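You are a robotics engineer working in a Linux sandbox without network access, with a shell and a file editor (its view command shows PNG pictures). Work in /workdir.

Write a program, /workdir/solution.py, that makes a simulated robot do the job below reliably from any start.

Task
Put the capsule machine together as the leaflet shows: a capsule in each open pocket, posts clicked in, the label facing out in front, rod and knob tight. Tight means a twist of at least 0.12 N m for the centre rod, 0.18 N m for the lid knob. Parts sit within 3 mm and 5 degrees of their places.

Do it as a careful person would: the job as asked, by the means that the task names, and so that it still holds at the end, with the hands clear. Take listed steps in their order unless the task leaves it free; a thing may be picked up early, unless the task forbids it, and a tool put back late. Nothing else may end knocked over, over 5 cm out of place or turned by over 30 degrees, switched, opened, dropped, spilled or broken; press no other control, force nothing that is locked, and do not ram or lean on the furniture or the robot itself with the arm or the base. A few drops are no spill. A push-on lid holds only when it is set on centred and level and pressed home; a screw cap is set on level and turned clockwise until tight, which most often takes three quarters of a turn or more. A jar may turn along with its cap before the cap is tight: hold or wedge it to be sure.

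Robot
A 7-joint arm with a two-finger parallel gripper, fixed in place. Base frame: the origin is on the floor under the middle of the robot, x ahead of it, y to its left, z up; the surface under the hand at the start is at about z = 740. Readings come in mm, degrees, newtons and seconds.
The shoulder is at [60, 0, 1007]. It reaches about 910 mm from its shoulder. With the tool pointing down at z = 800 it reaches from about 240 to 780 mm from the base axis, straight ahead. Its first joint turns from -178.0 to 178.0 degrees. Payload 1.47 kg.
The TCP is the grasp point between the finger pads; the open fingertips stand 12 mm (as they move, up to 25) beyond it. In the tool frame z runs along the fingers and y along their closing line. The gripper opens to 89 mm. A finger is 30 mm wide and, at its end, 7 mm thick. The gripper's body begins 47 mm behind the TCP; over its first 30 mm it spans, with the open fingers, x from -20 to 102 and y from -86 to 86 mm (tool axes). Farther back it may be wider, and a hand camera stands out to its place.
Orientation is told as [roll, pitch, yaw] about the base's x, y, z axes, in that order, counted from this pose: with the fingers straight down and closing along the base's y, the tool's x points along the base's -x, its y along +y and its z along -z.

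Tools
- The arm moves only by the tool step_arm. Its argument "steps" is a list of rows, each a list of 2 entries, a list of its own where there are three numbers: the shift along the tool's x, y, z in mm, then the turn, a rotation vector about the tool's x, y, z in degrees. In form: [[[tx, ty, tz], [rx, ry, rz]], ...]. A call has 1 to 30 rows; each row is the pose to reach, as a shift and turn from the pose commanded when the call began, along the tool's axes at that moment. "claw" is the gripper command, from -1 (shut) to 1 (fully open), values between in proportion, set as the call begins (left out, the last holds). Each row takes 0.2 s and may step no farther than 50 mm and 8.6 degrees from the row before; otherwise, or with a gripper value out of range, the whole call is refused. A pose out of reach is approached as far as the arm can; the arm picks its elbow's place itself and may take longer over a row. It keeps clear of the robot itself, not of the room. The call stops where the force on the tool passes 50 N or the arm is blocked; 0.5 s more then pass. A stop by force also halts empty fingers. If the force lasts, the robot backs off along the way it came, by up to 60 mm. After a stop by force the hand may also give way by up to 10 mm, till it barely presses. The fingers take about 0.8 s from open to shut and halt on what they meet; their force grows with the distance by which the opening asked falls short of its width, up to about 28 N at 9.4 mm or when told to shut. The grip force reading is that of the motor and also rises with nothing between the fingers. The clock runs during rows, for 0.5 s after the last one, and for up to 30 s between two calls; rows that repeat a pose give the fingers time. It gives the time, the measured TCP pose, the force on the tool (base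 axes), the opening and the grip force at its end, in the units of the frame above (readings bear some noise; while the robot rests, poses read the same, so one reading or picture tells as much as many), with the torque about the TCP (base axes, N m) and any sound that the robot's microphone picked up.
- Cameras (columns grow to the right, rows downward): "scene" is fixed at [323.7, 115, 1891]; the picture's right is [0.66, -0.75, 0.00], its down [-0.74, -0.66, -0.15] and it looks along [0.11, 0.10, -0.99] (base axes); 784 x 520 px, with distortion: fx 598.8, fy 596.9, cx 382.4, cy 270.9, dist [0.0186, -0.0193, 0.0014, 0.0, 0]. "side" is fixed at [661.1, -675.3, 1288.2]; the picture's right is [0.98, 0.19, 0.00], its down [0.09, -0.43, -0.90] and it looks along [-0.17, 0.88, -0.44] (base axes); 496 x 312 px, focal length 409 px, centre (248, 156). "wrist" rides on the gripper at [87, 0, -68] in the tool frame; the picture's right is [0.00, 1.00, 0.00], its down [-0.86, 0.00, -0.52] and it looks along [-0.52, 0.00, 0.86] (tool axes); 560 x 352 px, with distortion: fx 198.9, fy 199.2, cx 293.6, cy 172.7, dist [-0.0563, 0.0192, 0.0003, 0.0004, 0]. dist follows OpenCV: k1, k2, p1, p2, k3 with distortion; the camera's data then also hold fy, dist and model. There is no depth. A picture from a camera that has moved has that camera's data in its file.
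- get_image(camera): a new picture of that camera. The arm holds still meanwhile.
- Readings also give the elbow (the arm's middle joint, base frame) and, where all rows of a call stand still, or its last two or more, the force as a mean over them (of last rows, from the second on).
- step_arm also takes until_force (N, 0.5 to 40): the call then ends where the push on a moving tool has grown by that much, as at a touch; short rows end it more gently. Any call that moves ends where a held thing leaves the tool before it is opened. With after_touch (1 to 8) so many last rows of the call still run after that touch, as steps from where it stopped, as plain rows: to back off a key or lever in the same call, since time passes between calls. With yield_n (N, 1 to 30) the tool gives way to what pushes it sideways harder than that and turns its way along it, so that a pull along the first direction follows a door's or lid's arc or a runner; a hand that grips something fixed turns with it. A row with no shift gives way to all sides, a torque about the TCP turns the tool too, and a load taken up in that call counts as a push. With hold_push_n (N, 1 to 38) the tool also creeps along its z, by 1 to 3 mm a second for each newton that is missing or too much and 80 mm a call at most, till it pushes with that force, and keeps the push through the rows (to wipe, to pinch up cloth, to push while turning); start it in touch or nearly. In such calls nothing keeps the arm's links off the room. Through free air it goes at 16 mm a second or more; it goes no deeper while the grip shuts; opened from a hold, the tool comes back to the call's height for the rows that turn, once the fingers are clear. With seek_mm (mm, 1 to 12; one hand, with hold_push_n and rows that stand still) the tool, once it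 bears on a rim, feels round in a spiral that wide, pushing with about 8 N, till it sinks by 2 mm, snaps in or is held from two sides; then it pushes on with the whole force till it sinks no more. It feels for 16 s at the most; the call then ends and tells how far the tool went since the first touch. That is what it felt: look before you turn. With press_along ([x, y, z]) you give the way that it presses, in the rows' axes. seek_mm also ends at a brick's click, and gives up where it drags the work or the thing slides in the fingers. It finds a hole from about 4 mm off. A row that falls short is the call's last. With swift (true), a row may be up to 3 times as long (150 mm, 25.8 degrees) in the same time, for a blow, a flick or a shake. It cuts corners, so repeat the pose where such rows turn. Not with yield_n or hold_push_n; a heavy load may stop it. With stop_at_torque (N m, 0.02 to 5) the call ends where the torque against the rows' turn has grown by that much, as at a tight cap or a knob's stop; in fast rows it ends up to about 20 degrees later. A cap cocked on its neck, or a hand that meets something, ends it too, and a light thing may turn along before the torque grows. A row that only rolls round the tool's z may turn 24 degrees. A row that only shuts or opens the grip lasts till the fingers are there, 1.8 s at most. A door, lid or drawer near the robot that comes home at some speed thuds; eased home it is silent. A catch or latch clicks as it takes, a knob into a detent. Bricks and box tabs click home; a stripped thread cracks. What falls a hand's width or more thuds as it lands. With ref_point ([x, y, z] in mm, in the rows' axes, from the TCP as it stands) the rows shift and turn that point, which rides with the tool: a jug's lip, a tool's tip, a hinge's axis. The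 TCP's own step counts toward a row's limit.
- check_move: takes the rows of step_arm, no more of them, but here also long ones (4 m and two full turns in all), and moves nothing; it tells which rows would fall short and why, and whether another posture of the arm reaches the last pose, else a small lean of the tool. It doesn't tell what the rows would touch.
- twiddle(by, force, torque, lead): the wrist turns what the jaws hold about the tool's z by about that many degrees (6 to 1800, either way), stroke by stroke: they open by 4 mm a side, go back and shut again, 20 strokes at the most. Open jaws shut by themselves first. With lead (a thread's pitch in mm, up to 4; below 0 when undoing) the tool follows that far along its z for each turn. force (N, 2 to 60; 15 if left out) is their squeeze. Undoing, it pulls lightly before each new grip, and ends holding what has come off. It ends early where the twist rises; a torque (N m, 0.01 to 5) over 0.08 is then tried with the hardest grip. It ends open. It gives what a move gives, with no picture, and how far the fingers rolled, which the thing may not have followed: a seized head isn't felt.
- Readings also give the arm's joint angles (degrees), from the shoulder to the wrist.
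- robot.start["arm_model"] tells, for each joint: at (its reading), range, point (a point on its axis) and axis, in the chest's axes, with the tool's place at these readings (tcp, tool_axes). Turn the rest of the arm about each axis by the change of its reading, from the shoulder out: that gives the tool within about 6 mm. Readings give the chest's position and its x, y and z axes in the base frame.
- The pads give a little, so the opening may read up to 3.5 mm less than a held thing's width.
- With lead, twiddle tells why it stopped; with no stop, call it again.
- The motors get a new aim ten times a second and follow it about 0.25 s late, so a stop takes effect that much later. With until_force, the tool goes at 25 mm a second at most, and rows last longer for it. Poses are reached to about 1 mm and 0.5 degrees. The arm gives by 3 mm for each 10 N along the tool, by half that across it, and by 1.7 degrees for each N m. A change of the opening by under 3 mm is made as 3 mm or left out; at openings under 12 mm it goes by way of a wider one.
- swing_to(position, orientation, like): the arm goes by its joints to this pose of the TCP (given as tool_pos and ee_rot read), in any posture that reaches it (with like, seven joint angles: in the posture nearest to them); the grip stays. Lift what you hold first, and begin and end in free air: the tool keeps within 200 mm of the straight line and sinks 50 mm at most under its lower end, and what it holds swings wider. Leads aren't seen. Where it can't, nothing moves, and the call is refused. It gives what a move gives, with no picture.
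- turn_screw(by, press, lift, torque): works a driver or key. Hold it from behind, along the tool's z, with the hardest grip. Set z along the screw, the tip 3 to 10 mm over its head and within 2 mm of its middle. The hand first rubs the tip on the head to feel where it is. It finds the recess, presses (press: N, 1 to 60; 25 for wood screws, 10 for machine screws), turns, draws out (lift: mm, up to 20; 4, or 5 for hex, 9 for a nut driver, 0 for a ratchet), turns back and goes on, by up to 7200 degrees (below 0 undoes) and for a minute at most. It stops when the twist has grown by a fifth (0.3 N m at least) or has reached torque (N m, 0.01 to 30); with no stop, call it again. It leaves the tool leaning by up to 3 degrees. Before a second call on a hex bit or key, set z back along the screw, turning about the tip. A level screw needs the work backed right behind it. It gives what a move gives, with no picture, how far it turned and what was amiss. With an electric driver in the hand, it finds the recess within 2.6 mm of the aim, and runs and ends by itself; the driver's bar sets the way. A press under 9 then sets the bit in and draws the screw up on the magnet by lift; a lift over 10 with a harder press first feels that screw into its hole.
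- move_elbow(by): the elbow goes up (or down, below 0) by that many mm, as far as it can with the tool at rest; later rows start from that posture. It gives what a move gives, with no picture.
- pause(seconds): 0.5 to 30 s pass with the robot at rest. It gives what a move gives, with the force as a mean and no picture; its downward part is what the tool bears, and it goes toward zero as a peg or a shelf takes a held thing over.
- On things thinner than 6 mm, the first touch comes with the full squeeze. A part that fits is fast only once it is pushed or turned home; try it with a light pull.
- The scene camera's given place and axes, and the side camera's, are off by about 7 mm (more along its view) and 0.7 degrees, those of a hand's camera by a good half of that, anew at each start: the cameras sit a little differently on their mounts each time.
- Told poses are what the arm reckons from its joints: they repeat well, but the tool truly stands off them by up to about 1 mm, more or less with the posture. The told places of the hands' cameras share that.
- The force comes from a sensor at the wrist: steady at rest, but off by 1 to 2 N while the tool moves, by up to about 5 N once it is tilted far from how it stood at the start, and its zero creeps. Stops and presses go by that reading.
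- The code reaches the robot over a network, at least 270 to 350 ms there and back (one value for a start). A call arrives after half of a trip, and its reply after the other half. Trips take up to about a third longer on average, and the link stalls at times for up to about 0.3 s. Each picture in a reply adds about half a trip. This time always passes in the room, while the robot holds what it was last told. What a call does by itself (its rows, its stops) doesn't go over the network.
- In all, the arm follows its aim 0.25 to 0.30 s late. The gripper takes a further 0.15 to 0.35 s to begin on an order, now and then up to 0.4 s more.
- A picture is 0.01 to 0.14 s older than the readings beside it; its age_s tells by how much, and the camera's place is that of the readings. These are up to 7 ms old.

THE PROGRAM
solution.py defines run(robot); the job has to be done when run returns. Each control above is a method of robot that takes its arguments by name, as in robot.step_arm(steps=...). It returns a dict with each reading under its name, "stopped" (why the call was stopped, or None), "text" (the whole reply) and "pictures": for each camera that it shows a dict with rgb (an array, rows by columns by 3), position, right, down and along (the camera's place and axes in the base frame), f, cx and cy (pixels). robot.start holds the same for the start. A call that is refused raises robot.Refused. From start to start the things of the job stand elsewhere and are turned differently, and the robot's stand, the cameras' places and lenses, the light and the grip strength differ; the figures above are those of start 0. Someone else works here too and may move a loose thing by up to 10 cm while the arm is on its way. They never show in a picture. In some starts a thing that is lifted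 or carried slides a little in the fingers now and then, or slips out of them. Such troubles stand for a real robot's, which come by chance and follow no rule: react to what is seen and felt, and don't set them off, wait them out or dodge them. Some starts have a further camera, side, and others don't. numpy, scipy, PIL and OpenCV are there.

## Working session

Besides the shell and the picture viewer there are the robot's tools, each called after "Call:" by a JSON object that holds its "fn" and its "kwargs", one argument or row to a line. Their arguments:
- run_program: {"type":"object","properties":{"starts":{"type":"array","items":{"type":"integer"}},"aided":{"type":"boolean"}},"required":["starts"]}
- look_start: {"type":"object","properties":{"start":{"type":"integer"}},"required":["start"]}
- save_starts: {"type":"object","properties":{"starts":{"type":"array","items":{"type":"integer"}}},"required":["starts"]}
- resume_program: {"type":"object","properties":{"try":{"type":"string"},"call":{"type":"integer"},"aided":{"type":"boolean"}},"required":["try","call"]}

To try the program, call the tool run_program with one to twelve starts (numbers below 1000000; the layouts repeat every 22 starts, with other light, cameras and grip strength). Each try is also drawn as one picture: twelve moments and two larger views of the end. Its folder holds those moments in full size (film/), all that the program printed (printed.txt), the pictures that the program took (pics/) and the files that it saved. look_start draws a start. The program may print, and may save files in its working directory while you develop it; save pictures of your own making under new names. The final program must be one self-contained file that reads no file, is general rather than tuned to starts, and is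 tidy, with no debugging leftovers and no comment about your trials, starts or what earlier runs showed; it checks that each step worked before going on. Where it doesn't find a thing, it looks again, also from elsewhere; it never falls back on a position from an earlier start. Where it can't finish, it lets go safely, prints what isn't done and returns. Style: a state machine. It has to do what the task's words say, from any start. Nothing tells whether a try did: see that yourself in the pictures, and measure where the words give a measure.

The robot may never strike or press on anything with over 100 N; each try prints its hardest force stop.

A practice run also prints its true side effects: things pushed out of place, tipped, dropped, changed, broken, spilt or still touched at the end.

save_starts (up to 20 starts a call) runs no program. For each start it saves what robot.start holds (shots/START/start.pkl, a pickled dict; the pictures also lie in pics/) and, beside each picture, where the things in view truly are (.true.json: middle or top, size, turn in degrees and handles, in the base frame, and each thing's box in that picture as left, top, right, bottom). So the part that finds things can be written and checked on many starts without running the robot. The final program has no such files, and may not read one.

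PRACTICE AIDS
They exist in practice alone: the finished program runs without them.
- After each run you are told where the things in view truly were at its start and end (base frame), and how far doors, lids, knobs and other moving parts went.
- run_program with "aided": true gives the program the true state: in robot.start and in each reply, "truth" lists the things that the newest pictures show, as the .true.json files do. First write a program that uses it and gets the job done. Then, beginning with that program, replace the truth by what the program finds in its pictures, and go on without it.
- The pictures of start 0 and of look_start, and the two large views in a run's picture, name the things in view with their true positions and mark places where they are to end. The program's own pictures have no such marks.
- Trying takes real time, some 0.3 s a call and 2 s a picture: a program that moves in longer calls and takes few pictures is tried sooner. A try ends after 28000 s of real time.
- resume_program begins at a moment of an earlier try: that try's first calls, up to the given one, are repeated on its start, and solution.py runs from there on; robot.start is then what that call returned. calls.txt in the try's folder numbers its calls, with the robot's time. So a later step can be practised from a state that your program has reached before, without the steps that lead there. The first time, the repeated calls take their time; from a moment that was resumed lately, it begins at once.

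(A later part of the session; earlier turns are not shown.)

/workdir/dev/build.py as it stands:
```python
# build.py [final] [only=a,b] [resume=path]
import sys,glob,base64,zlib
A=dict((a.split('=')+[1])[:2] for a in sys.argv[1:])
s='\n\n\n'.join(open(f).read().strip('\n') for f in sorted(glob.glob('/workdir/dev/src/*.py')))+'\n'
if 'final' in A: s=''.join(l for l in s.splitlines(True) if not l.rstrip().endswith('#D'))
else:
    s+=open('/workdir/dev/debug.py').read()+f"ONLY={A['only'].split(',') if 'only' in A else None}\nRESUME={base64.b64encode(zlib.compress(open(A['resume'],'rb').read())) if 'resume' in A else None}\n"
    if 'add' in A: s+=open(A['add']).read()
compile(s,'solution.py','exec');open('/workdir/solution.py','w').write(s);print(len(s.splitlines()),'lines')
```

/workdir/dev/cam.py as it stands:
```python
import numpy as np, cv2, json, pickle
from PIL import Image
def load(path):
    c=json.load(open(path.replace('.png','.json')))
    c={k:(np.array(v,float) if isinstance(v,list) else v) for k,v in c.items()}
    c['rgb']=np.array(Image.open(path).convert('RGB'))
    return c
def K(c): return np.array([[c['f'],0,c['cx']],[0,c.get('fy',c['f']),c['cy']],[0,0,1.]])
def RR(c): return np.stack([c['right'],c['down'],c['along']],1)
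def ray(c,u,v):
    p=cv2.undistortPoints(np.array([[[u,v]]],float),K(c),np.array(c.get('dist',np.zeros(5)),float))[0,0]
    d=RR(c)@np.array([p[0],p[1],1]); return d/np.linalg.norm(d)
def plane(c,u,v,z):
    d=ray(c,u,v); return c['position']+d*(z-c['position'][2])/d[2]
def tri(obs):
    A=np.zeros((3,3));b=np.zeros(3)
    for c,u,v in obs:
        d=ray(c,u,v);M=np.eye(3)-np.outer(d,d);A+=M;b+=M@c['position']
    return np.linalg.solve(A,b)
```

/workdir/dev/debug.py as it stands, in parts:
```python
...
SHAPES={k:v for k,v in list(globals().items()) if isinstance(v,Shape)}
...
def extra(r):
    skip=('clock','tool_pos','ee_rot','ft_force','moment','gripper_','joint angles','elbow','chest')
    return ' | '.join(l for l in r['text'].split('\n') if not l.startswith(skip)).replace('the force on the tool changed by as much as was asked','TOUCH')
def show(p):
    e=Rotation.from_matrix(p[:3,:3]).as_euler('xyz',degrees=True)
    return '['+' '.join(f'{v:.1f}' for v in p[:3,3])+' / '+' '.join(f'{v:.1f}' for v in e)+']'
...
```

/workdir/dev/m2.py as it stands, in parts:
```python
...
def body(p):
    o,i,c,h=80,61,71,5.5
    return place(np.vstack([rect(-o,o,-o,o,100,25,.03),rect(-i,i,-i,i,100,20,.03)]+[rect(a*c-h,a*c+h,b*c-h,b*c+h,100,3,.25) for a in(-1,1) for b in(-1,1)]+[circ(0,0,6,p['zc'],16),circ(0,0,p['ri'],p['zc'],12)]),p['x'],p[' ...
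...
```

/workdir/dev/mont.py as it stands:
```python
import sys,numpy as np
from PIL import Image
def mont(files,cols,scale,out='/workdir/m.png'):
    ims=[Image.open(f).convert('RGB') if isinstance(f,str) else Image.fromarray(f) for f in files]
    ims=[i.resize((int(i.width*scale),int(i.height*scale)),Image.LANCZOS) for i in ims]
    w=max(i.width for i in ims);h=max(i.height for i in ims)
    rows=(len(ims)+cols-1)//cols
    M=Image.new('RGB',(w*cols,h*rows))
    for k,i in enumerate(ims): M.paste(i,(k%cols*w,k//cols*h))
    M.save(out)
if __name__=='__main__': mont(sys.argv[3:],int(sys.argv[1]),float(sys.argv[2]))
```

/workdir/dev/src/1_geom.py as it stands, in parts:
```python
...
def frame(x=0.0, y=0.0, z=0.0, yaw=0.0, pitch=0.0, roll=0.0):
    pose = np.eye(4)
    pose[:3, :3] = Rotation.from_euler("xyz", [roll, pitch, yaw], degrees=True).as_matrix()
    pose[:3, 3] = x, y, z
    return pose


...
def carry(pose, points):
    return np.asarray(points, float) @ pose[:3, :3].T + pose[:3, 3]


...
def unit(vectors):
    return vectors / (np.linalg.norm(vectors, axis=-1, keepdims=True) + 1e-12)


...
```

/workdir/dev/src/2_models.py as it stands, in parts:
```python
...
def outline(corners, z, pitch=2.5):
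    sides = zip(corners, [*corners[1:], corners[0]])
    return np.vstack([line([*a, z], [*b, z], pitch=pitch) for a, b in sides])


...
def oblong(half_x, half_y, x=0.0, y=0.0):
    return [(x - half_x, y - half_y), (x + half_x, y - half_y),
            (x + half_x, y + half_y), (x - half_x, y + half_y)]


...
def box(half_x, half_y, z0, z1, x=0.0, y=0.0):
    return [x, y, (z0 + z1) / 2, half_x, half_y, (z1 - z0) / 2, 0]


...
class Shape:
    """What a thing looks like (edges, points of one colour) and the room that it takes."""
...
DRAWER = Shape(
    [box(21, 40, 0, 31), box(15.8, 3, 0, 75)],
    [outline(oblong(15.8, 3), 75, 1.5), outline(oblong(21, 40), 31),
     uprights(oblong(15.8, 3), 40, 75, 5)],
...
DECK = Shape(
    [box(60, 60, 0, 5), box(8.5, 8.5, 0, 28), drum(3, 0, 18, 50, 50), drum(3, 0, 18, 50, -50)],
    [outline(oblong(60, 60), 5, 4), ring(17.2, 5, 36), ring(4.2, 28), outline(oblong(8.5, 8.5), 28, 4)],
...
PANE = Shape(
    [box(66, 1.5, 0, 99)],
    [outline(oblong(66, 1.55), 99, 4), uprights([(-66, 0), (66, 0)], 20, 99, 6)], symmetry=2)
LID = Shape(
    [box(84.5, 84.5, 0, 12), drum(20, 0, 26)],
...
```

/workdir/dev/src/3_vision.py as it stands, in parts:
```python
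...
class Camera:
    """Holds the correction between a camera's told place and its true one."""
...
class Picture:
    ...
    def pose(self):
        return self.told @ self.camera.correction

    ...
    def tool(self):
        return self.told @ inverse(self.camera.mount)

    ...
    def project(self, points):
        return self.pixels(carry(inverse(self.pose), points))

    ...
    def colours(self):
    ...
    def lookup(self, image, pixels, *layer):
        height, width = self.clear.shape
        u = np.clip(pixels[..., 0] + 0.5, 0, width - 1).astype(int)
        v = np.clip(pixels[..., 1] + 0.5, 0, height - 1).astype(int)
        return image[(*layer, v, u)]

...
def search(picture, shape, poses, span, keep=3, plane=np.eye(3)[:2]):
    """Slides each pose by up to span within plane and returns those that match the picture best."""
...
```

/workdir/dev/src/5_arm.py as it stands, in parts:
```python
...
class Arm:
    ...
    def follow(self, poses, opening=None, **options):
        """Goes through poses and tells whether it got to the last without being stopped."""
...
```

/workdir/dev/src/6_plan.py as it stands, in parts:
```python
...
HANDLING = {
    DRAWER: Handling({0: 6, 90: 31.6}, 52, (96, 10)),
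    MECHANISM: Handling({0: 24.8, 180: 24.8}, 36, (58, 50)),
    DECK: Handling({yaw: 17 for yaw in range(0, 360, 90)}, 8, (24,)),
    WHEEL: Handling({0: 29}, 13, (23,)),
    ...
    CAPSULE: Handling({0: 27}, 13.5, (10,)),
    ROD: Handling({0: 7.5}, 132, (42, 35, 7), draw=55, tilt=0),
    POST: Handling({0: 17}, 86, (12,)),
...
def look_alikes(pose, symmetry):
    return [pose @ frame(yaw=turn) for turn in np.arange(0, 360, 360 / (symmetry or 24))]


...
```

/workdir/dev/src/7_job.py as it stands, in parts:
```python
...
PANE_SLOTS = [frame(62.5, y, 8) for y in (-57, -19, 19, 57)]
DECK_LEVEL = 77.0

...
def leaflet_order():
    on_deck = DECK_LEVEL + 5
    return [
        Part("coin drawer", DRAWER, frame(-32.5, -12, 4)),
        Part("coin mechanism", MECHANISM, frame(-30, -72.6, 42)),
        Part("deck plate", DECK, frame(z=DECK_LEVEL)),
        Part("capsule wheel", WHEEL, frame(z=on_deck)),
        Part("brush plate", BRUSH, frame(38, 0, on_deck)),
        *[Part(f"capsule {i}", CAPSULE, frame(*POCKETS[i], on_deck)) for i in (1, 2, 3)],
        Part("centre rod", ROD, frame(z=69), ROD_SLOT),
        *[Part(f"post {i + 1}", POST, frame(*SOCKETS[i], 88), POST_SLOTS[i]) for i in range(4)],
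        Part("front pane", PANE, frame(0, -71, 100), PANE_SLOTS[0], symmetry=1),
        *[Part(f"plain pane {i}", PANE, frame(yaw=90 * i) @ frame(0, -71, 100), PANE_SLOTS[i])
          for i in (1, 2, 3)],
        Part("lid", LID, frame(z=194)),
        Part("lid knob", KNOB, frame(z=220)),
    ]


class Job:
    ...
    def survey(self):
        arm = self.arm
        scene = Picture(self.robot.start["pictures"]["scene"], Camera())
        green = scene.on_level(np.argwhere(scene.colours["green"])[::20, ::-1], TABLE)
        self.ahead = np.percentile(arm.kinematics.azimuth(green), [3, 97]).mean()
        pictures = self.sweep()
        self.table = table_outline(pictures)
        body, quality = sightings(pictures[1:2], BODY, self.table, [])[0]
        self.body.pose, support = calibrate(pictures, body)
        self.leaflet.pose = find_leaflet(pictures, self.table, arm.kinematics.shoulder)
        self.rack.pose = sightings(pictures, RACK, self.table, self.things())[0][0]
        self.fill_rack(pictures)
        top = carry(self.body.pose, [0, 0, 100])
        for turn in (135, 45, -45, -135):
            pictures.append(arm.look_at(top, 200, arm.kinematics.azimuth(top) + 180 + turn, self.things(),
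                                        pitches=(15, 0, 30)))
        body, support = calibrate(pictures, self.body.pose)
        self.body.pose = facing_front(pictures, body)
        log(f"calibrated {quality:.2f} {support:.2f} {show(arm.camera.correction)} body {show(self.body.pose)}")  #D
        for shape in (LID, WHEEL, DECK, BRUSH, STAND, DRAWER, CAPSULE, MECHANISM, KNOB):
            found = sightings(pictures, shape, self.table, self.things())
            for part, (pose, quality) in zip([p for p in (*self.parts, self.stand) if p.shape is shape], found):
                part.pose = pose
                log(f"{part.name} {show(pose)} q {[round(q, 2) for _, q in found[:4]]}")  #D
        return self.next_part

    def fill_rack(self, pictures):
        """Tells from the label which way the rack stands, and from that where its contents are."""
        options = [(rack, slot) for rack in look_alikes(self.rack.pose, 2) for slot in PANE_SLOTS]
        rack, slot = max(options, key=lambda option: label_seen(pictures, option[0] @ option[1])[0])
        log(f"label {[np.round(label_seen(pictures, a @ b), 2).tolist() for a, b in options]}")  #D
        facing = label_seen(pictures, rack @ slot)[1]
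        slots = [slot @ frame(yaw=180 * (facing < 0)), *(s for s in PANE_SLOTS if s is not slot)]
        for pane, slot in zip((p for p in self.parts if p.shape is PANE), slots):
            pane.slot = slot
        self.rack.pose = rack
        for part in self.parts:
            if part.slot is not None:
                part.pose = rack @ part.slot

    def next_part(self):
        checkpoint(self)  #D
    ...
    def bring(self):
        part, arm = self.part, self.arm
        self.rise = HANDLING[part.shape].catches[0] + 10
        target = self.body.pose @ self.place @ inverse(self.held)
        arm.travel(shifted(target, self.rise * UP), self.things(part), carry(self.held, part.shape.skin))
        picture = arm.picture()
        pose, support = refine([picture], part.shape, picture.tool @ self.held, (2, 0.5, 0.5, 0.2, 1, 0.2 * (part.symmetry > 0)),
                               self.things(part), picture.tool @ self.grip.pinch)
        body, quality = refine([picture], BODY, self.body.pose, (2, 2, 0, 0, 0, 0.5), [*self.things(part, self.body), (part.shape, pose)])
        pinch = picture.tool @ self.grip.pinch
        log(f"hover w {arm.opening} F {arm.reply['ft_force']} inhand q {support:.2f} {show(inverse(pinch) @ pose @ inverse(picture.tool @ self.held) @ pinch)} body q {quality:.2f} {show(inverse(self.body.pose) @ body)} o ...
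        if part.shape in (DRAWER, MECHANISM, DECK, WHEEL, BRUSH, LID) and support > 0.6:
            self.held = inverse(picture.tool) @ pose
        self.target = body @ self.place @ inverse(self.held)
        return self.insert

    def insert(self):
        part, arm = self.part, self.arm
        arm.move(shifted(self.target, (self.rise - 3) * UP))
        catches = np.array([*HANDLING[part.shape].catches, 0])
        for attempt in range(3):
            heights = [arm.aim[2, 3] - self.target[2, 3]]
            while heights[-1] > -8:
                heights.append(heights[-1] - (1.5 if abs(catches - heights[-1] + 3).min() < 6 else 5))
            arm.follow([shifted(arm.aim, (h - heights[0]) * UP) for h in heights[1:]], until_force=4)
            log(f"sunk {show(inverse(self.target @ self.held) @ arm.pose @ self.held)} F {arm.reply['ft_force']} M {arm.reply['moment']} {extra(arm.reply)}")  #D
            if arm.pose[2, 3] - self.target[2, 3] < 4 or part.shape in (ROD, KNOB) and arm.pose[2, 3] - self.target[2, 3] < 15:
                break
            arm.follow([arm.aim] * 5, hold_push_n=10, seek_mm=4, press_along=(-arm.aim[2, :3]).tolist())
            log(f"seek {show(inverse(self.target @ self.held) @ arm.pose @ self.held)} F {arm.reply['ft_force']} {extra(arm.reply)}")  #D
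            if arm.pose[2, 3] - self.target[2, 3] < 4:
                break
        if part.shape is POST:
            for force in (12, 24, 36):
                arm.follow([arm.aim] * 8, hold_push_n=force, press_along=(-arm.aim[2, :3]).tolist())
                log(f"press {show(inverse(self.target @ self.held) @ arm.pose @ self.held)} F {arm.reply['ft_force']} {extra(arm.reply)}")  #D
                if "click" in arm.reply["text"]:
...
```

Call:
{"fn": "run_program", "kwargs": {
  "starts": [0],
  "aided": true
}}

```text
start 0: the program ran to its end; ended at 335 s after 113 calls; force stops 0; side effects: toy brush is still touched; picture: runs/009_start0/film.png
truly, at the start (base frame, mm): machine body middle [489.0, 265.0, 790.0], turned -46.0 degrees; coin drawer middle [418.0, 113.0, 777.0], turned -134.0 degrees; coin mechanism middle [554.0, 130.0, 769.0], turned 107.0 degrees; deck plate middle [431.0, 445.0, 754.0], turned 127.0 degrees; capsule wheel middle [272.0, 309.0, 755.0], turned 154.0 degrees; brush plate middle [670.0, 223.0, 761.0], turned 80.0 degrees; toy capsule middle [510.0, 22.0, 756.0], turned -26.0 degrees; toy capsule middle [765.0, -35.0, 756.0], turned -6.0 degrees; toy capsule middle [615.0, -36.0, 756.0], turned -30.0 degrees; plain pane middle [273.0, 640.0, 797.0], turned 40.0 degrees; plain pane middle [297.0, 611.0, 797.0], turned 40.0 degrees; plain pane middle [322.0, 581.0, 797.0], turned 40.0 degrees; front pane middle [346.0, 552.0, 797.0], turned 40.0 degrees; machine lid middle [862.0, 98.0, 753.0], turned -176.0 degrees; corner post middle [184.0, 559.0, 806.0], turned -50.0 degrees; corner post middle [219.0, 517.0, 806.0], turned -50.0 degrees
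truly, at the end (base frame, mm): machine body middle [488.0, 265.0, 790.0], turned -45.0 degrees; coin drawer middle [458.0, 279.0, 788.0], turned 135.0 degrees; coin mechanism middle [412.0, 232.0, 811.0], turned -45.0 degrees; deck plate middle [489.0, 266.0, 848.0], turned -45.0 degrees; capsule wheel middle [489.0, 266.0, 854.0], turned 135.0 degrees; brush plate middle [520.0, 240.0, 871.0], turned -46.0 degrees; toy capsule middle [510.0, 22.0, 756.0], turned -26.0 degrees; toy capsule middle [765.0, -35.0, 756.0], turned -6.0 degrees; toy capsule middle [615.0, -36.0, 756.0], turned -30.0 degrees; plain pane middle [273.0, 640.0, 797.0], turned 40.0 degrees; plain pane middle [297.0, 611.0, 797.0], turned 40.0 degrees; plain pane middle [322.0, 581.0, 797.0], turned 40.0 degrees; front pane middle [346.0, 552.0, 797.0], turned 40.0 degrees; machine lid middle [862.0, 98.0, 753.0], turned -176.0 degrees; corner post middle [184.0, 559.0, 806.0], turned -50.0 degrees; corner post middle [219.0, 517.0, 806.0], turned -50.0 degrees
.3 0.0 1.1] F [-0.6, -0.8, 1.3] mean force: [0.49, 1.58, 7.68] | joints allow a turn about the tool's z of: [100.0, -260.0] | the tool went since the first touch: [-0.2, 0.1, -0.3] | stopped in row 5: it sank and bears again, or is held from two sides; the commanded pose is now the measured one
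78@228 placed q 0.22 [-0.7 0.8 77.0 / 0.0 0.0 -1.1]
78@228 === capsule wheel
78@228 plan score 22.9 tilt 0
81@232 close q 0.98 change [-0.1 0.3 0.0 / 0.0 0.0 0.1] at [272.6 308.9 740.0 / 0.0 0.0 -116.2]
84@240 grip w 28.8 F [-0.1, -0.4, 0.4] off [0.1 -0.3 -0.1 / -0.1 0.0 0.1]
85@240 gripped
90@248 hover w 28.8 F [-0.2, 0.4, 0.0] inhand q 0.93 [-0.0 0.1 -0.2 / -0.0 0.1 0.0] body q 0.83 [-0.7 -1.2 0.0 / 0.0 0.0 1.1] off [0.1 0.1 0.1 / 0.2 -0.0 0.1]
92@252 sunk [-0.5 0.1 17.4 / -0.1 0.2 -0.2] F [0.2, 0.2, 0.8] M [-0.03, -0.05, 0.0] joints allow a turn about the tool's z of: [190.0, -170.0] | stopped in row 10: TOUCH; the commanded pose now lies on the row's line, as far along as the tool got
93@270 seek [1.4 -1.5 16.6 / -0.3 0.4 -0.5] F [2.2, -1.5, 7.0] mean force: [0.0, 0.43, 7.7] | joints allow a turn about the tool's z of: [190.0, -170.0] | the tool went since the first touch: [-3.2, -0.6, -0.4]
94@271 sunk [1.6 -1.7 16.8 / -0.2 0.2 -0.4] F [2.9, -0.2, 0.7] M [0.11, -0.09, 0.03] joints allow a turn about the tool's z of: [190.0, -170.0] | stopped in row 2: TOUCH; the commanded pose now lies on the row's line, as far along as the tool got
95@288 seek [-0.4 -1.6 16.5 / -0.3 0.4 0.7] F [3.5, -4.3, 6.6] mean force: [0.82, -0.82, 7.64] | joints allow a turn about the tool's z of: [190.0, -170.0] | the tool went since the first touch: [1.2, 1.2, -0.3]
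96@290 sunk [-0.3 -1.6 16.5 / -0.3 0.4 0.7] F [-0.3, -0.3, 2.2] M [0.04, 0.11, 0.01] joints allow a turn about the tool's z of: [190.0, -170.0] | stopped in row 2: TOUCH; the commanded pose now lies on the row's line, as far along as the tool got
97@307 seek [1.2 -0.1 16.3 / -0.3 1.0 0.5] F [4.4, 1.9, 7.5] mean force: [0.54, 0.32, 7.64] | joints allow a turn about the tool's z of: [190.0, -170.0] | the tool went since the first touch: [-0.7, -2.7, -0.4]
101@313 placed q 0.35 [1.1 -1.1 82.0 / 0.0 0.0 -89.8]
101@313 === brush plate
101@313 plan score 15.6 tilt 10
105@320 close q 0.92 change [0.1 -3.8 -0.6 / 6.5 -0.2 1.0] at [669.3 223.5 741.7 / 2.3 -2.6 80.5]
108@326 grip w 6.0 F [-0.1, -0.4, 0.5] off [0.1 0.1 -0.7 / -0.2 0.0 0.1]
109@326 gripped
setback: the arm was stopped as it came down: None
END calls 113 clock 335 cpu 9
```

```bash
cd /workdir; ls runs/009_start0 | head -50 | tr '\n' ' '; sed -e 's/joints allow[^|]*|//; s/; the commanded.*//' runs/009_start0/printed.txt | head -52; tail -3 runs/009_start0/trace.txt
```

```text
calls.txt cp014.pkl cp037.pkl cp055.pkl cp078.pkl cp101.pkl ev.pkl film film.png o016_close.jpg o020_gripped.jpg o025_hover.jpg o037_placed.jpg o040_close.jpg o044_gripped.jpg o049_hover.jpg o055_placed.jpg o058_close.jpg o062_gripped.jpg o067_hover.jpg o078_placed.jpg o081_close.jpg o085_gripped.jpg o090_hover.jpg o101_placed.jpg o103_close.jpg o105_close.jpg o109_gripped.jpg pics printed.txt solution.py trace.txt 6@9 label [[0.1, -0.03], [0.01, -0.07], [0.01, -0.09], [0.01, -0.11], [0.05, 0.12], [0.04, 0.02], [0.06, 0.01], [0.05, 0.01]]
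14@26 calibrated 0.84 0.89 [0.1 -2.8 -0.0 / 0.1 0.0 -0.5] body [491.2 266.8 740.0 / 0.0 0.0 -46.5]
14@26 lid [861.4 97.2 740.0 / 0.0 0.0 4.2] q [(0.95), (0.26)]
14@26 capsule wheel [272.3 308.9 740.0 / 0.0 0.0 63.7] q [(0.98)]
14@26 deck plate [430.7 445.1 740.0 / 0.0 0.0 127.0] q [(0.99), (0.11)]
14@26 brush plate [665.5 224.0 742.1 / -4.2 -2.5 79.5] q [(0.66)]
14@26 brush stand [651.9 218.2 740.0 / 0.0 0.0 52.0] q [(0.82)]
14@26 coin drawer [418.1 113.9 740.0 / 0.0 0.0 46.6] q [(0.6), (0.36), (0.18)]
14@26 capsule 1 [614.9 -36.0 740.0 / 0.0 0.0 0.0] q [(0.88), (0.84), (0.81)]
14@26 capsule 2 [509.9 22.0 740.0 / 0.0 0.0 0.0] q [(0.88), (0.84), (0.81)]
14@26 capsule 3 [765.5 -35.5 740.0 / 0.0 0.0 0.0] q [(0.88), (0.84), (0.81)]
14@26 coin mechanism [547.8 128.0 740.0 / 0.0 0.0 106.9] q [(0.85), (0.24), (0.19), (0.19)]
14@26 lid knob [593.3 19.9 740.0 / 0.0 0.0 0.0] q [(0.71), (0.39), (0.16), (0.04)]
14@26 === coin drawer
14@26 plan score 23.4 tilt 0
16@35 close q 0.65 change [0.6 0.2 0.0 / 0.0 0.0 -0.2] at [417.8 113.4 740.0 / 0.0 0.0 -133.6]
19@42 grip w 6.0 F [-0.1, -0.2, 0.3] off [0.3 -0.4 -0.1 / 0.1 0.0 -0.2]
20@42 gripped
25@50 hover w 6.0 F [0.2, 0.2, -0.2] inhand q 0.60 [-3.0 0.0 1.0 / -0.0 2.5 -0.0] body q 0.96 [0.3 -0.1 0.0 / 0.0 0.0 0.0] off [0.1 -0.0 0.3 / 0.1 -0.1 -0.1]
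28@60 sunk [0.7 0.2 6.3 / 0.0 0.0 0.0] F [-0.6, -0.1, 1.0] M [-0.03, -0.05, 0.0]  stopped in row 3: TOUCH
29@78 seek [-1.9 1.0 6.8 / -1.1 0.0 1.1] F [4.2, 5.7, 7.1] mean force: [1.85, 0.05, 7.83] |  the tool went since the first touch: [-0.7, -4.2, 0.5]
30@79 sunk [-2.0 1.1 6.8 / -1.0 0.0 1.0] F [0.4, 0.5, 1.2] M [-0.01, 0.04, -0.02]  stopped in row 3: TOUCH
31@97 seek [-2.3 0.3 6.0 / -1.1 0.1 0.0] F [1.4, -0.2, 8.0] mean force: [-0.06, 1.1, 8.03] |  the tool went since the first touch: [0.0, -0.2, 0.0]
32@98 sunk [-2.3 0.5 6.0 / -0.9 0.1 0.0] F [-0.2, -0.4, 1.5] M [-0.04, 0.08, -0.01]  stopped in row 3: TOUCH
33@116 seek [-2.6 0.8 6.8 / -1.8 0.2 -1.6] F [4.6, 2.6, 7.3] mean force: [-0.3, 1.04, 7.86] |  the tool went since the first touch: [-1.5, -1.6, 0.8]
37@121 placed q 0.75 [-34.4 -13.3 4.0 / 0.0 0.0 -179.6]
37@121 === coin mechanism
37@121 plan score 23.1 tilt 0
40@126 close q 0.95 change [-0.2 0.0 0.0 / 0.0 0.0 -0.0] at [547.8 127.8 740.0 / 0.0 0.0 106.9]
43@132 grip w 32.3 F [0.2, 0.5, 0.8] off [-0.2 -0.2 -0.5 / -0.1 0.1 -0.1]
44@132 gripped
49@142 hover w 32.3 F [0.3, 0.0, -1.8] inhand q 0.94 [0.4 0.1 0.3 / 0.0 0.5 0.1] body q 0.94 [-0.3 0.2 0.0 / 0.0 0.0 -0.1] off [-0.0 0.5 -0.0 / 0.1 -0.1 0.1]
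51@150 sunk [0.5 0.2 0.2 / -0.1 -0.2 -0.1] F [0.0, -0.1, -1.5] M [0.01, -0.01, 0.0]  stopped in row 28: TOUCH
55@155 placed q 0.94 [-30.2 -72.5 42.0 / 0.0 0.0 -0.2]
55@155 === deck plate
55@155 plan score 21.5 tilt 0
58@159 close q 0.97 change [-0.4 -0.2 0.0 / 0.0 0.0 -0.0] at [431.1 444.9 740.0 / 0.0 0.0 127.0]
61@165 grip w 20.0 F [0.3, -0.4, 0.6] off [0.2 -0.0 -0.2 / 0.1 0.0 -0.1]
62@165 gripped
67@174 hover w 20.0 F [0.3, -0.2, 0.1] inhand q 0.86 [-0.2 0.1 0.0 / -0.1 0.1 0.1] body q 0.92 [0.2 -0.1 0.0 / 0.0 0.0 0.1] off [0.2 0.0 -0.3 / -0.0 -0.2 -0.3]
69@178 sunk [-0.1 0.5 17.4 / -0.2 0.0 0.1] F [-0.1, -0.2, 0.2] M [0.06, 0.0, 0.0]  stopped in row 10: TOUCH
70@196 seek [-0.0 0.2 15.8 / 0.0 0.2 1.4] F [0.7, 0.2, 7.3] mean force: [-0.62, 0.16, 7.36] |  the tool went since the first touch: [-0.4, -0.8, -1.4]
71@197 sunk [-0.0 0.3 15.9 / 0.1 0.2 1.4] F [1.8, 1.7, 0.4] M [0.04, 0.04, -0.28]  stopped in row 2: TOUCH
72@215 seek [-0.5 -1.4 14.5 / 0.0 0.3 2.9] F [1.3, 4.2, 5.0] mean force: [0.74, 0.6, 7.24] |  the tool went since the first touch: [-1.2, -0.6, -1.3]
73@216 sunk [-0.5 -1.4 14.8 / 0.2 0.3 3.0] F [1.6, 1.7, 0.8] M [0.03, -0.01, -0.33]  stopped in row 2: TOUCH
74@223   ! step_arm mean force: [0.49, 1.58, 7.68] |  the tool went since the first touch: [-0.2, 0.1, -0.3] | stopped in row 5: it sank and bears again, or is held from two sides
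74@223 seek [-0.5 -1.7 14.3 / -0.3 0.0 1.1] F [-0.6, -0.8, 1.3] mean force: [0.49, 1.58, 7.68] |  the tool went since the first touch: [-0.2, 0.1, -0.3] | stopped in row 5: it sank and bears again, or is held from two sides
78@228 placed q 0.22 [-0.7 0.8 77.0 / 0.0 0.0 -1.1]
78@228 === capsule wheel
78@228 plan score 22.9 tilt 0
81@232 close q 0.98 change [-0.1 0.3 0.0 / 0.0 0.0 0.1] at [272.6 308.9 740.0 / 0.0 0.0 -116.2]
84@240 grip w 28.8 F [-0.1, -0.4, 0.4] off [0.1 -0.3 -0.1 / -0.1 0.0 0.1]
111 step_arm {'steps': (4, [[26.613, 5.612, -122.005], [0.0, -0.0, -0.0]])} -> t 330.2 [671.9, 222.6, 941.6] [2.8, 12.2, -9.1] F [0.3, -0.5, 0.6] M [0.08, 0.01, -0.03] w 6.0 q [15.6, 56.3, 4.0, 35.1, 4.8, 98.2, -152.2] joints allow a turn about the tool's z of: [330.0, -20.0]
112 swing_to {} -> t 333.9 [519.3, 237.4, 941.0] [0.0, 10.0, -136.3] F [0.1, -0.1, 0.5] M [0.02, 0.03, -0.01] w 6.0 q [28.1, 4.0, -1.8, 119.5, 4.2, 47.1, -20.0] 
113 step_arm {'steps': (2, [[-8.115, 0.0, 46.024], [0.0, 0.0, -0.0]])} -> t 335.1 [520.9, 238.5, 900.5] [0.2, 10.2, -136.3] F [-0.2, -0.1, 10.0] M [-0.15, 0.17, -0.02] w 6.0 q [28.0, 7.4, -1.5, 122.5, 4.6, 40.5, -20.5] joints allow a turn about the tool's z of: [200.0, -160.0]
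```

```bash
cd /workdir && cat > dev/ov.py <<'EOF'
# ov.py run cols scale x0 y0 x1 y1 n...   (crop in original px)
import sys,glob,numpy as np
from PIL import Image
sys.path.insert(0,'/workdir/dev')
from mont import mont
x0,y0,x1,y1=[2*int(v) for v in sys.argv[4:8]]
def f(n):
    d=sys.argv[1]
    if ':' in n: s,n=n.split(':');d=f'{d}_start{s}'
    return glob.glob(f'/workdir/runs/{d}/o{int(n):03d}_*.jpg' if '_' in d else f'/workdir/runs/{d}_*/o{int(n):03d}_*.jpg')[0]
mont([np.array(Image.open(f(n)))[y0:y1,x0:x1] for n in sys.argv[8:]],int(sys.argv[2]),float(sys.argv[3])/2)
EOF
python3 dev/ov.py 009 3 2 140 30 440 300 16 25 37 44 49 67 78 90 109
```

```text
(no output)
```

View /workdir/m.png

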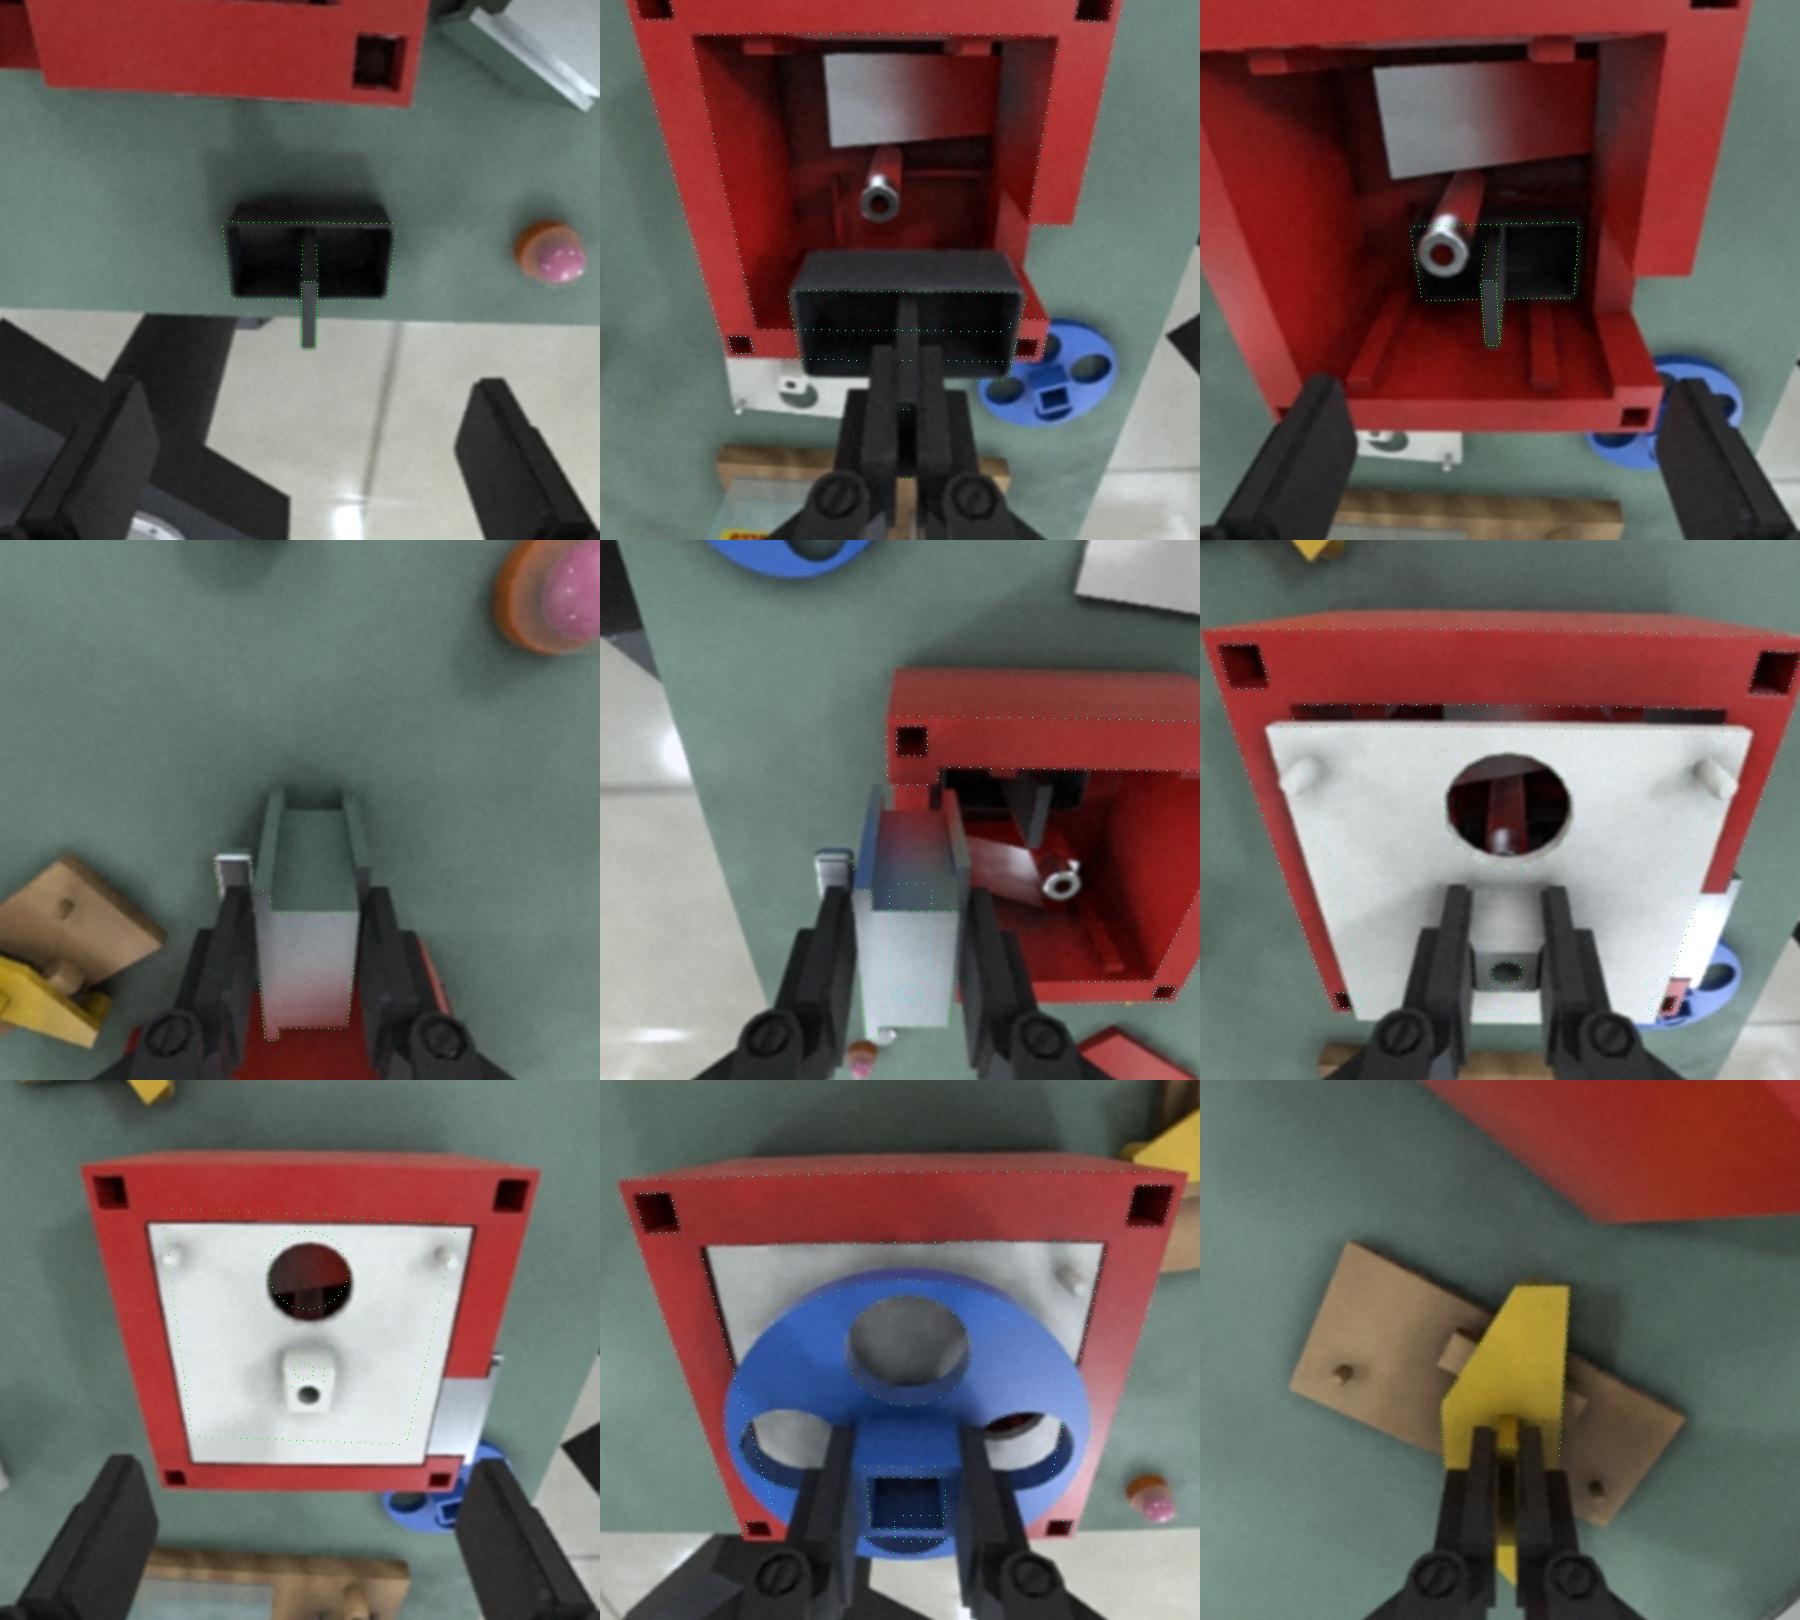

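```bash
cd /workdir/dev && cat > ev.py <<'EOF'
import glob,sys,json,time,pickle
exec('\n'.join(open(f).read() for f in sorted(glob.glob('/workdir/dev/src/*.py'))))
exec(open('/workdir/dev/debug.py').read())
def log(s,*a): print(s)
from cam import load
from mont import mont
np.set_printoptions(precision=2,suppress=True,linewidth=200)
class Run:
    def __init__(s,name):
        s.d=glob.glob(f'/workdir/runs/{name}' if '_' in name else f'/workdir/runs/{name}_*')[0];s.ev=pickle.load(open(s.d+'/ev.pkl','rb'))
        s.files=sorted(glob.glob(s.d+'/pics/*wrist.png'));s.pos=np.array([json.load(open(f[:-3]+'json'))['position'] for f in s.files])
        s.cam=Camera(s.ev[0]['mount']);s.cam.correction=s.ev[-1]['corr']
    def e(s,n): return [e for e in s.ev if e['n']==n][-1]
    def pic(s,n):
        e=s.e(n);i=np.linalg.norm(s.pos-e['told'][:3,3],axis=1).argmin();return Picture(load(s.files[i]),s.cam,e['opening'])
    def raw(s,i,o=88.8): return Picture(load(s.files[i]),s.cam,o)
    def things(s,n): return [(SHAPES[a],b) for a,b in s.e(n)['things']]
    def cp(s,i=0): return {p['name']:p for p in pickle.load(open(sorted(glob.glob(s.d+'/cp*.pkl'))[i],'rb'))['parts']}
def ortho(p,pose,x0,x1,y0,y1,k=6):
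    X,Y=np.meshgrid(np.arange(x0,x1,1/k),np.arange(y1,y0,-1/k));px=p.project(carry(pose,np.dstack([X,Y,0*X]))).astype(np.float32)
    im=np.clip(cv2.remap(p.rgb,px[...,0],px[...,1],cv2.INTER_CUBIC)*125,0,255).astype(np.uint8)
    for x in range(-200,200,10):
        for y in range(-200,300,10):
            if x0<x<x1 and y0<y<y1: cv2.circle(im,(int((x-x0)*k),int((y1-y)*k)),2 if x%50==0 and y%50==0 else 1,(255,0,255),-1)
    return im
EOF
python3 - <<'EOF'
from ev import *
cam=Camera(np.eye(4));r=Run('009');cam=r.cam
rack=r.cp()['rack']['pose'];print(show(rack))
F=sorted(glob.glob('../runs/005_start0/pics/*wrist.png'))
P=[Picture(load(F[i]),cam,88.8) for i in (37,39,40)]+[r.raw(2)]
ims=[ortho(p,rack@frame(62.5,-57,8,roll=93),-75,75,0,110,4) for p in P]
for n,z in((20,31),(20,0),(25,31),(16,31)):
    e=r.e(n);p=r.pic(n);pose=e['fits'][0][1] if n==16 else p.tool@e['held'];p.rgb=p.rgb**.6*1.5
    ims.append(ortho(p,pose@frame(z=z,yaw=90),-50,50,-35,35,6))
mont(ims,4,.8)
EOF
```

```text
[262.7 557.3 740.0 / 0.0 0.0 39.9]
```

View /workdir/m.png

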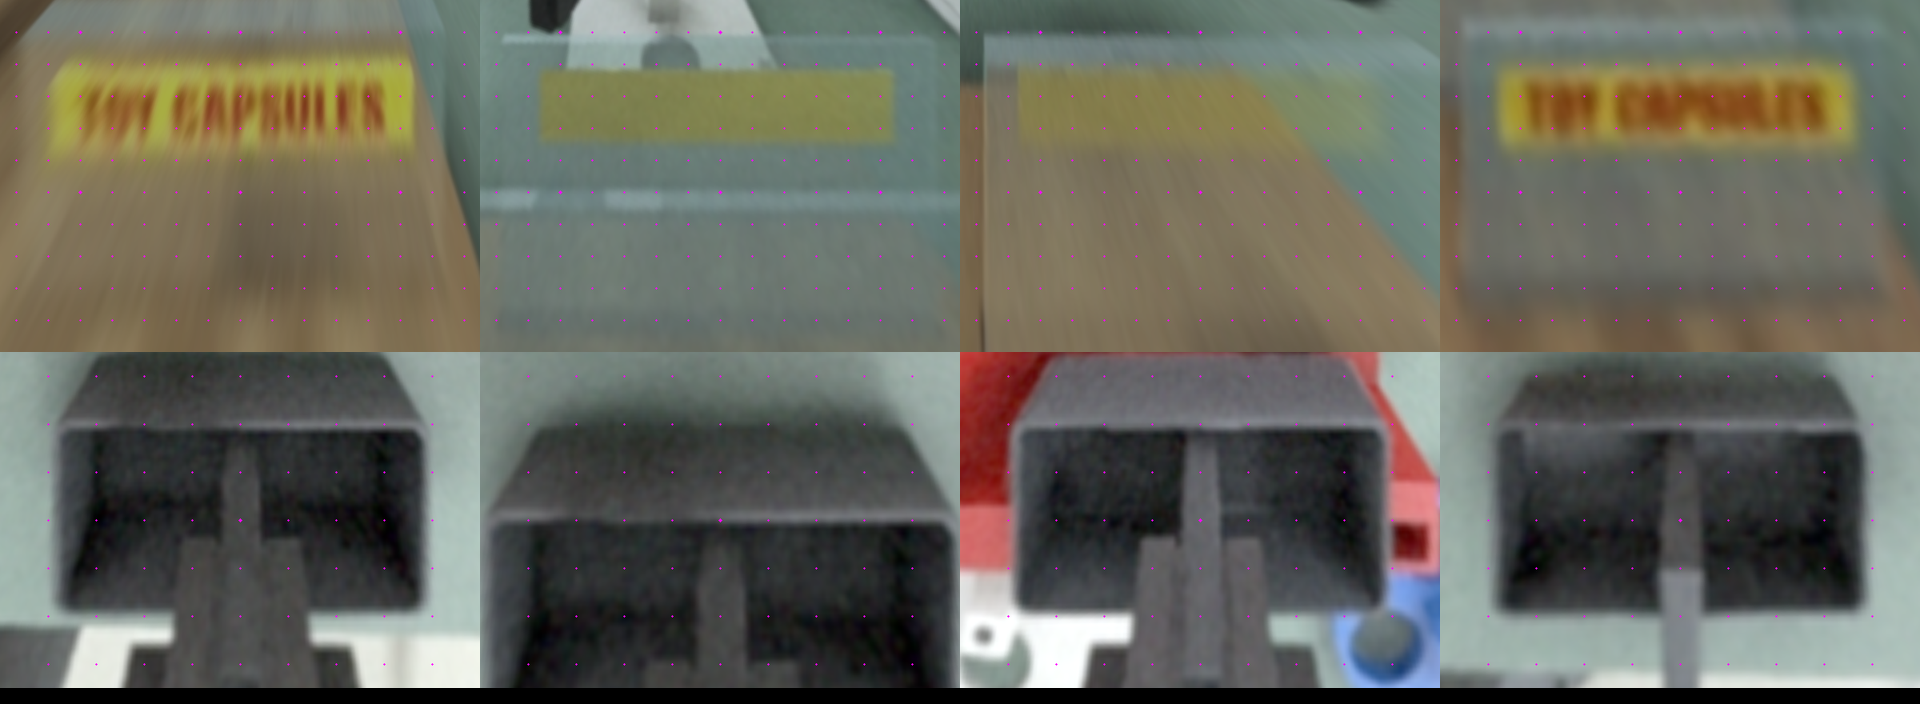

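```bash
cd /workdir/dev && cat > ed.py <<'EOF'
import glob
def rep(a,b,cnt=1):
    hits=[f for f in glob.glob('/workdir/dev/src/*.py') if a in open(f).read()]
    assert len(hits)==1,(hits,a)
    s=open(hits[0]).read();assert s.count(a)==cnt,(s.count(a),a);open(hits[0],'w').write(s.replace(a,b))
def repdef(name,new):
    import re
    pat=re.compile(r'^( *)(def|class) '+name+r'\b.*\n(?:(?:\1 +.*)?\n)*',re.M)
    hits=[f for f in glob.glob('/workdir/dev/src/*.py') if pat.search(open(f).read())]
    assert len(hits)==1,(hits,name)
    s=open(hits[0]).read();assert len(pat.findall(s))==1,name;m=pat.search(s)
    open(hits[0],'w').write(s[:m.start()]+(new.strip('\n')+('\n\n' if m.group(1) else '\n\n\n') if new else '')+s[m.end():])
EOF
python3 - <<'EOF'
from ed import *
repdef('label_seen','''
def label_share(pictures, pane):
    """How much of the label's yellow shows on a pane's -y side, whichever way the pane leans."""
    shares = [0.0]
    for picture, lean in itertools.product(pictures, (-PANE_LEAN, PANE_LEAN)):
        points = carry(pane @ frame(roll=lean), LABEL)
        if unit(picture.pose[:3, 3] - points.mean(0)) @ pane[:3, 1] < -0.25:
            yellow = picture.colours["yellow"] & picture.clear
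            shares.append(picture.lookup(yellow, picture.project(points)).mean())
    return max(shares)
''')
rep('''LID = Shape(''','''PANE_LEAN = 3.0
LABEL = np.array(list(itertools.product(range(-52, 53, 4), [-1.5], (69, 77, 85))))
LID = Shape(''')
rep('''    [box(21, 40, 0, 31), box(15.8, 3, 0, 75)],
    [outline(oblong(15.8, 3), 75, 1.5), outline(oblong(21, 40), 31),''','''    [box(19.2, 38.4, 0, 31), box(15.8, 3, 0, 75)],
    [outline(oblong(15.8, 3), 75, 1.5), outline(oblong(19.2, 38.4), 31), outline(oblong(19.2, 38.4), 0, 5),''')
rep("box(8.5, 8.5, 0, 28), drum","box(10, 10, 0, 24), box(8.5, 8.5, 0, 28),\n     drum")
rep("180: 24.8}, 36,","180: 24.8}, 43,")
rep("52, (96, 10))","52, (90, 6))")
rep("{yaw: 17 for yaw in range(0, 360, 90)}, 8, (24,)","{yaw: 20 for yaw in range(0, 360, 90)}, 8, (6,)")
rep("(42, 35, 7)","(59, 52, 7)")
rep("DECK_LEVEL = 77.0","DECK_LEVEL = 94.0")
rep("frame(-32.5, -12, 4)","frame(-32.5, -12, 10)")
repdef('fill_rack','''
    def fill_rack(self, pictures):
        """Tells from the label which way the rack stands, and from that where its contents are."""
        options = list(itertools.product(look_alikes(self.rack.pose, 2), PANE_SLOTS, look_alikes(np.eye(4), 2)))
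        shares = [label_share(pictures, rack @ slot @ turn) for rack, slot, turn in options]
        log(f"label {np.round(shares, 2).tolist()}")  #D
        rack, slot, turn = options[np.argmax(shares)]
        slots = [slot @ turn, *(other for other in PANE_SLOTS if other is not slot)]
        for pane, slot in zip((p for p in self.parts if p.shape is PANE), slots):
            pane.slot = slot
        self.rack.pose = rack
        for part in self.parts:
            if part.slot is not None:
                part.pose = rack @ part.slot
''')
rep("        for attempt in range(3):\n            heights","        for attempt in range(2):\n            heights")
rep('''            arm.follow([arm.aim] * 5, hold_push_n=10, seek_mm=4''','''            if attempt:
                break
            log("stuck", [arm.picture()], [(part.shape, arm.pose @ self.held)])  #D
            arm.follow([arm.aim] * 5, hold_push_n=10, seek_mm=4''')
rep("        self.target = body @ self.place","        self.body.pose = body\n        self.target = body @ self.place")
EOF
sed -i "s/'elbow','chest')/'elbow','chest','joints allow')/; s/.replace('the force on the tool changed by as much as was asked','TOUCH')/.replace('the force on the tool changed by as much as was asked','TOUCH').replace(\"; the commanded pose now lies on the row's line, as far along as the tool got\",'')/" debug.py
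python3 build.py
```

```text
1251 lines
```

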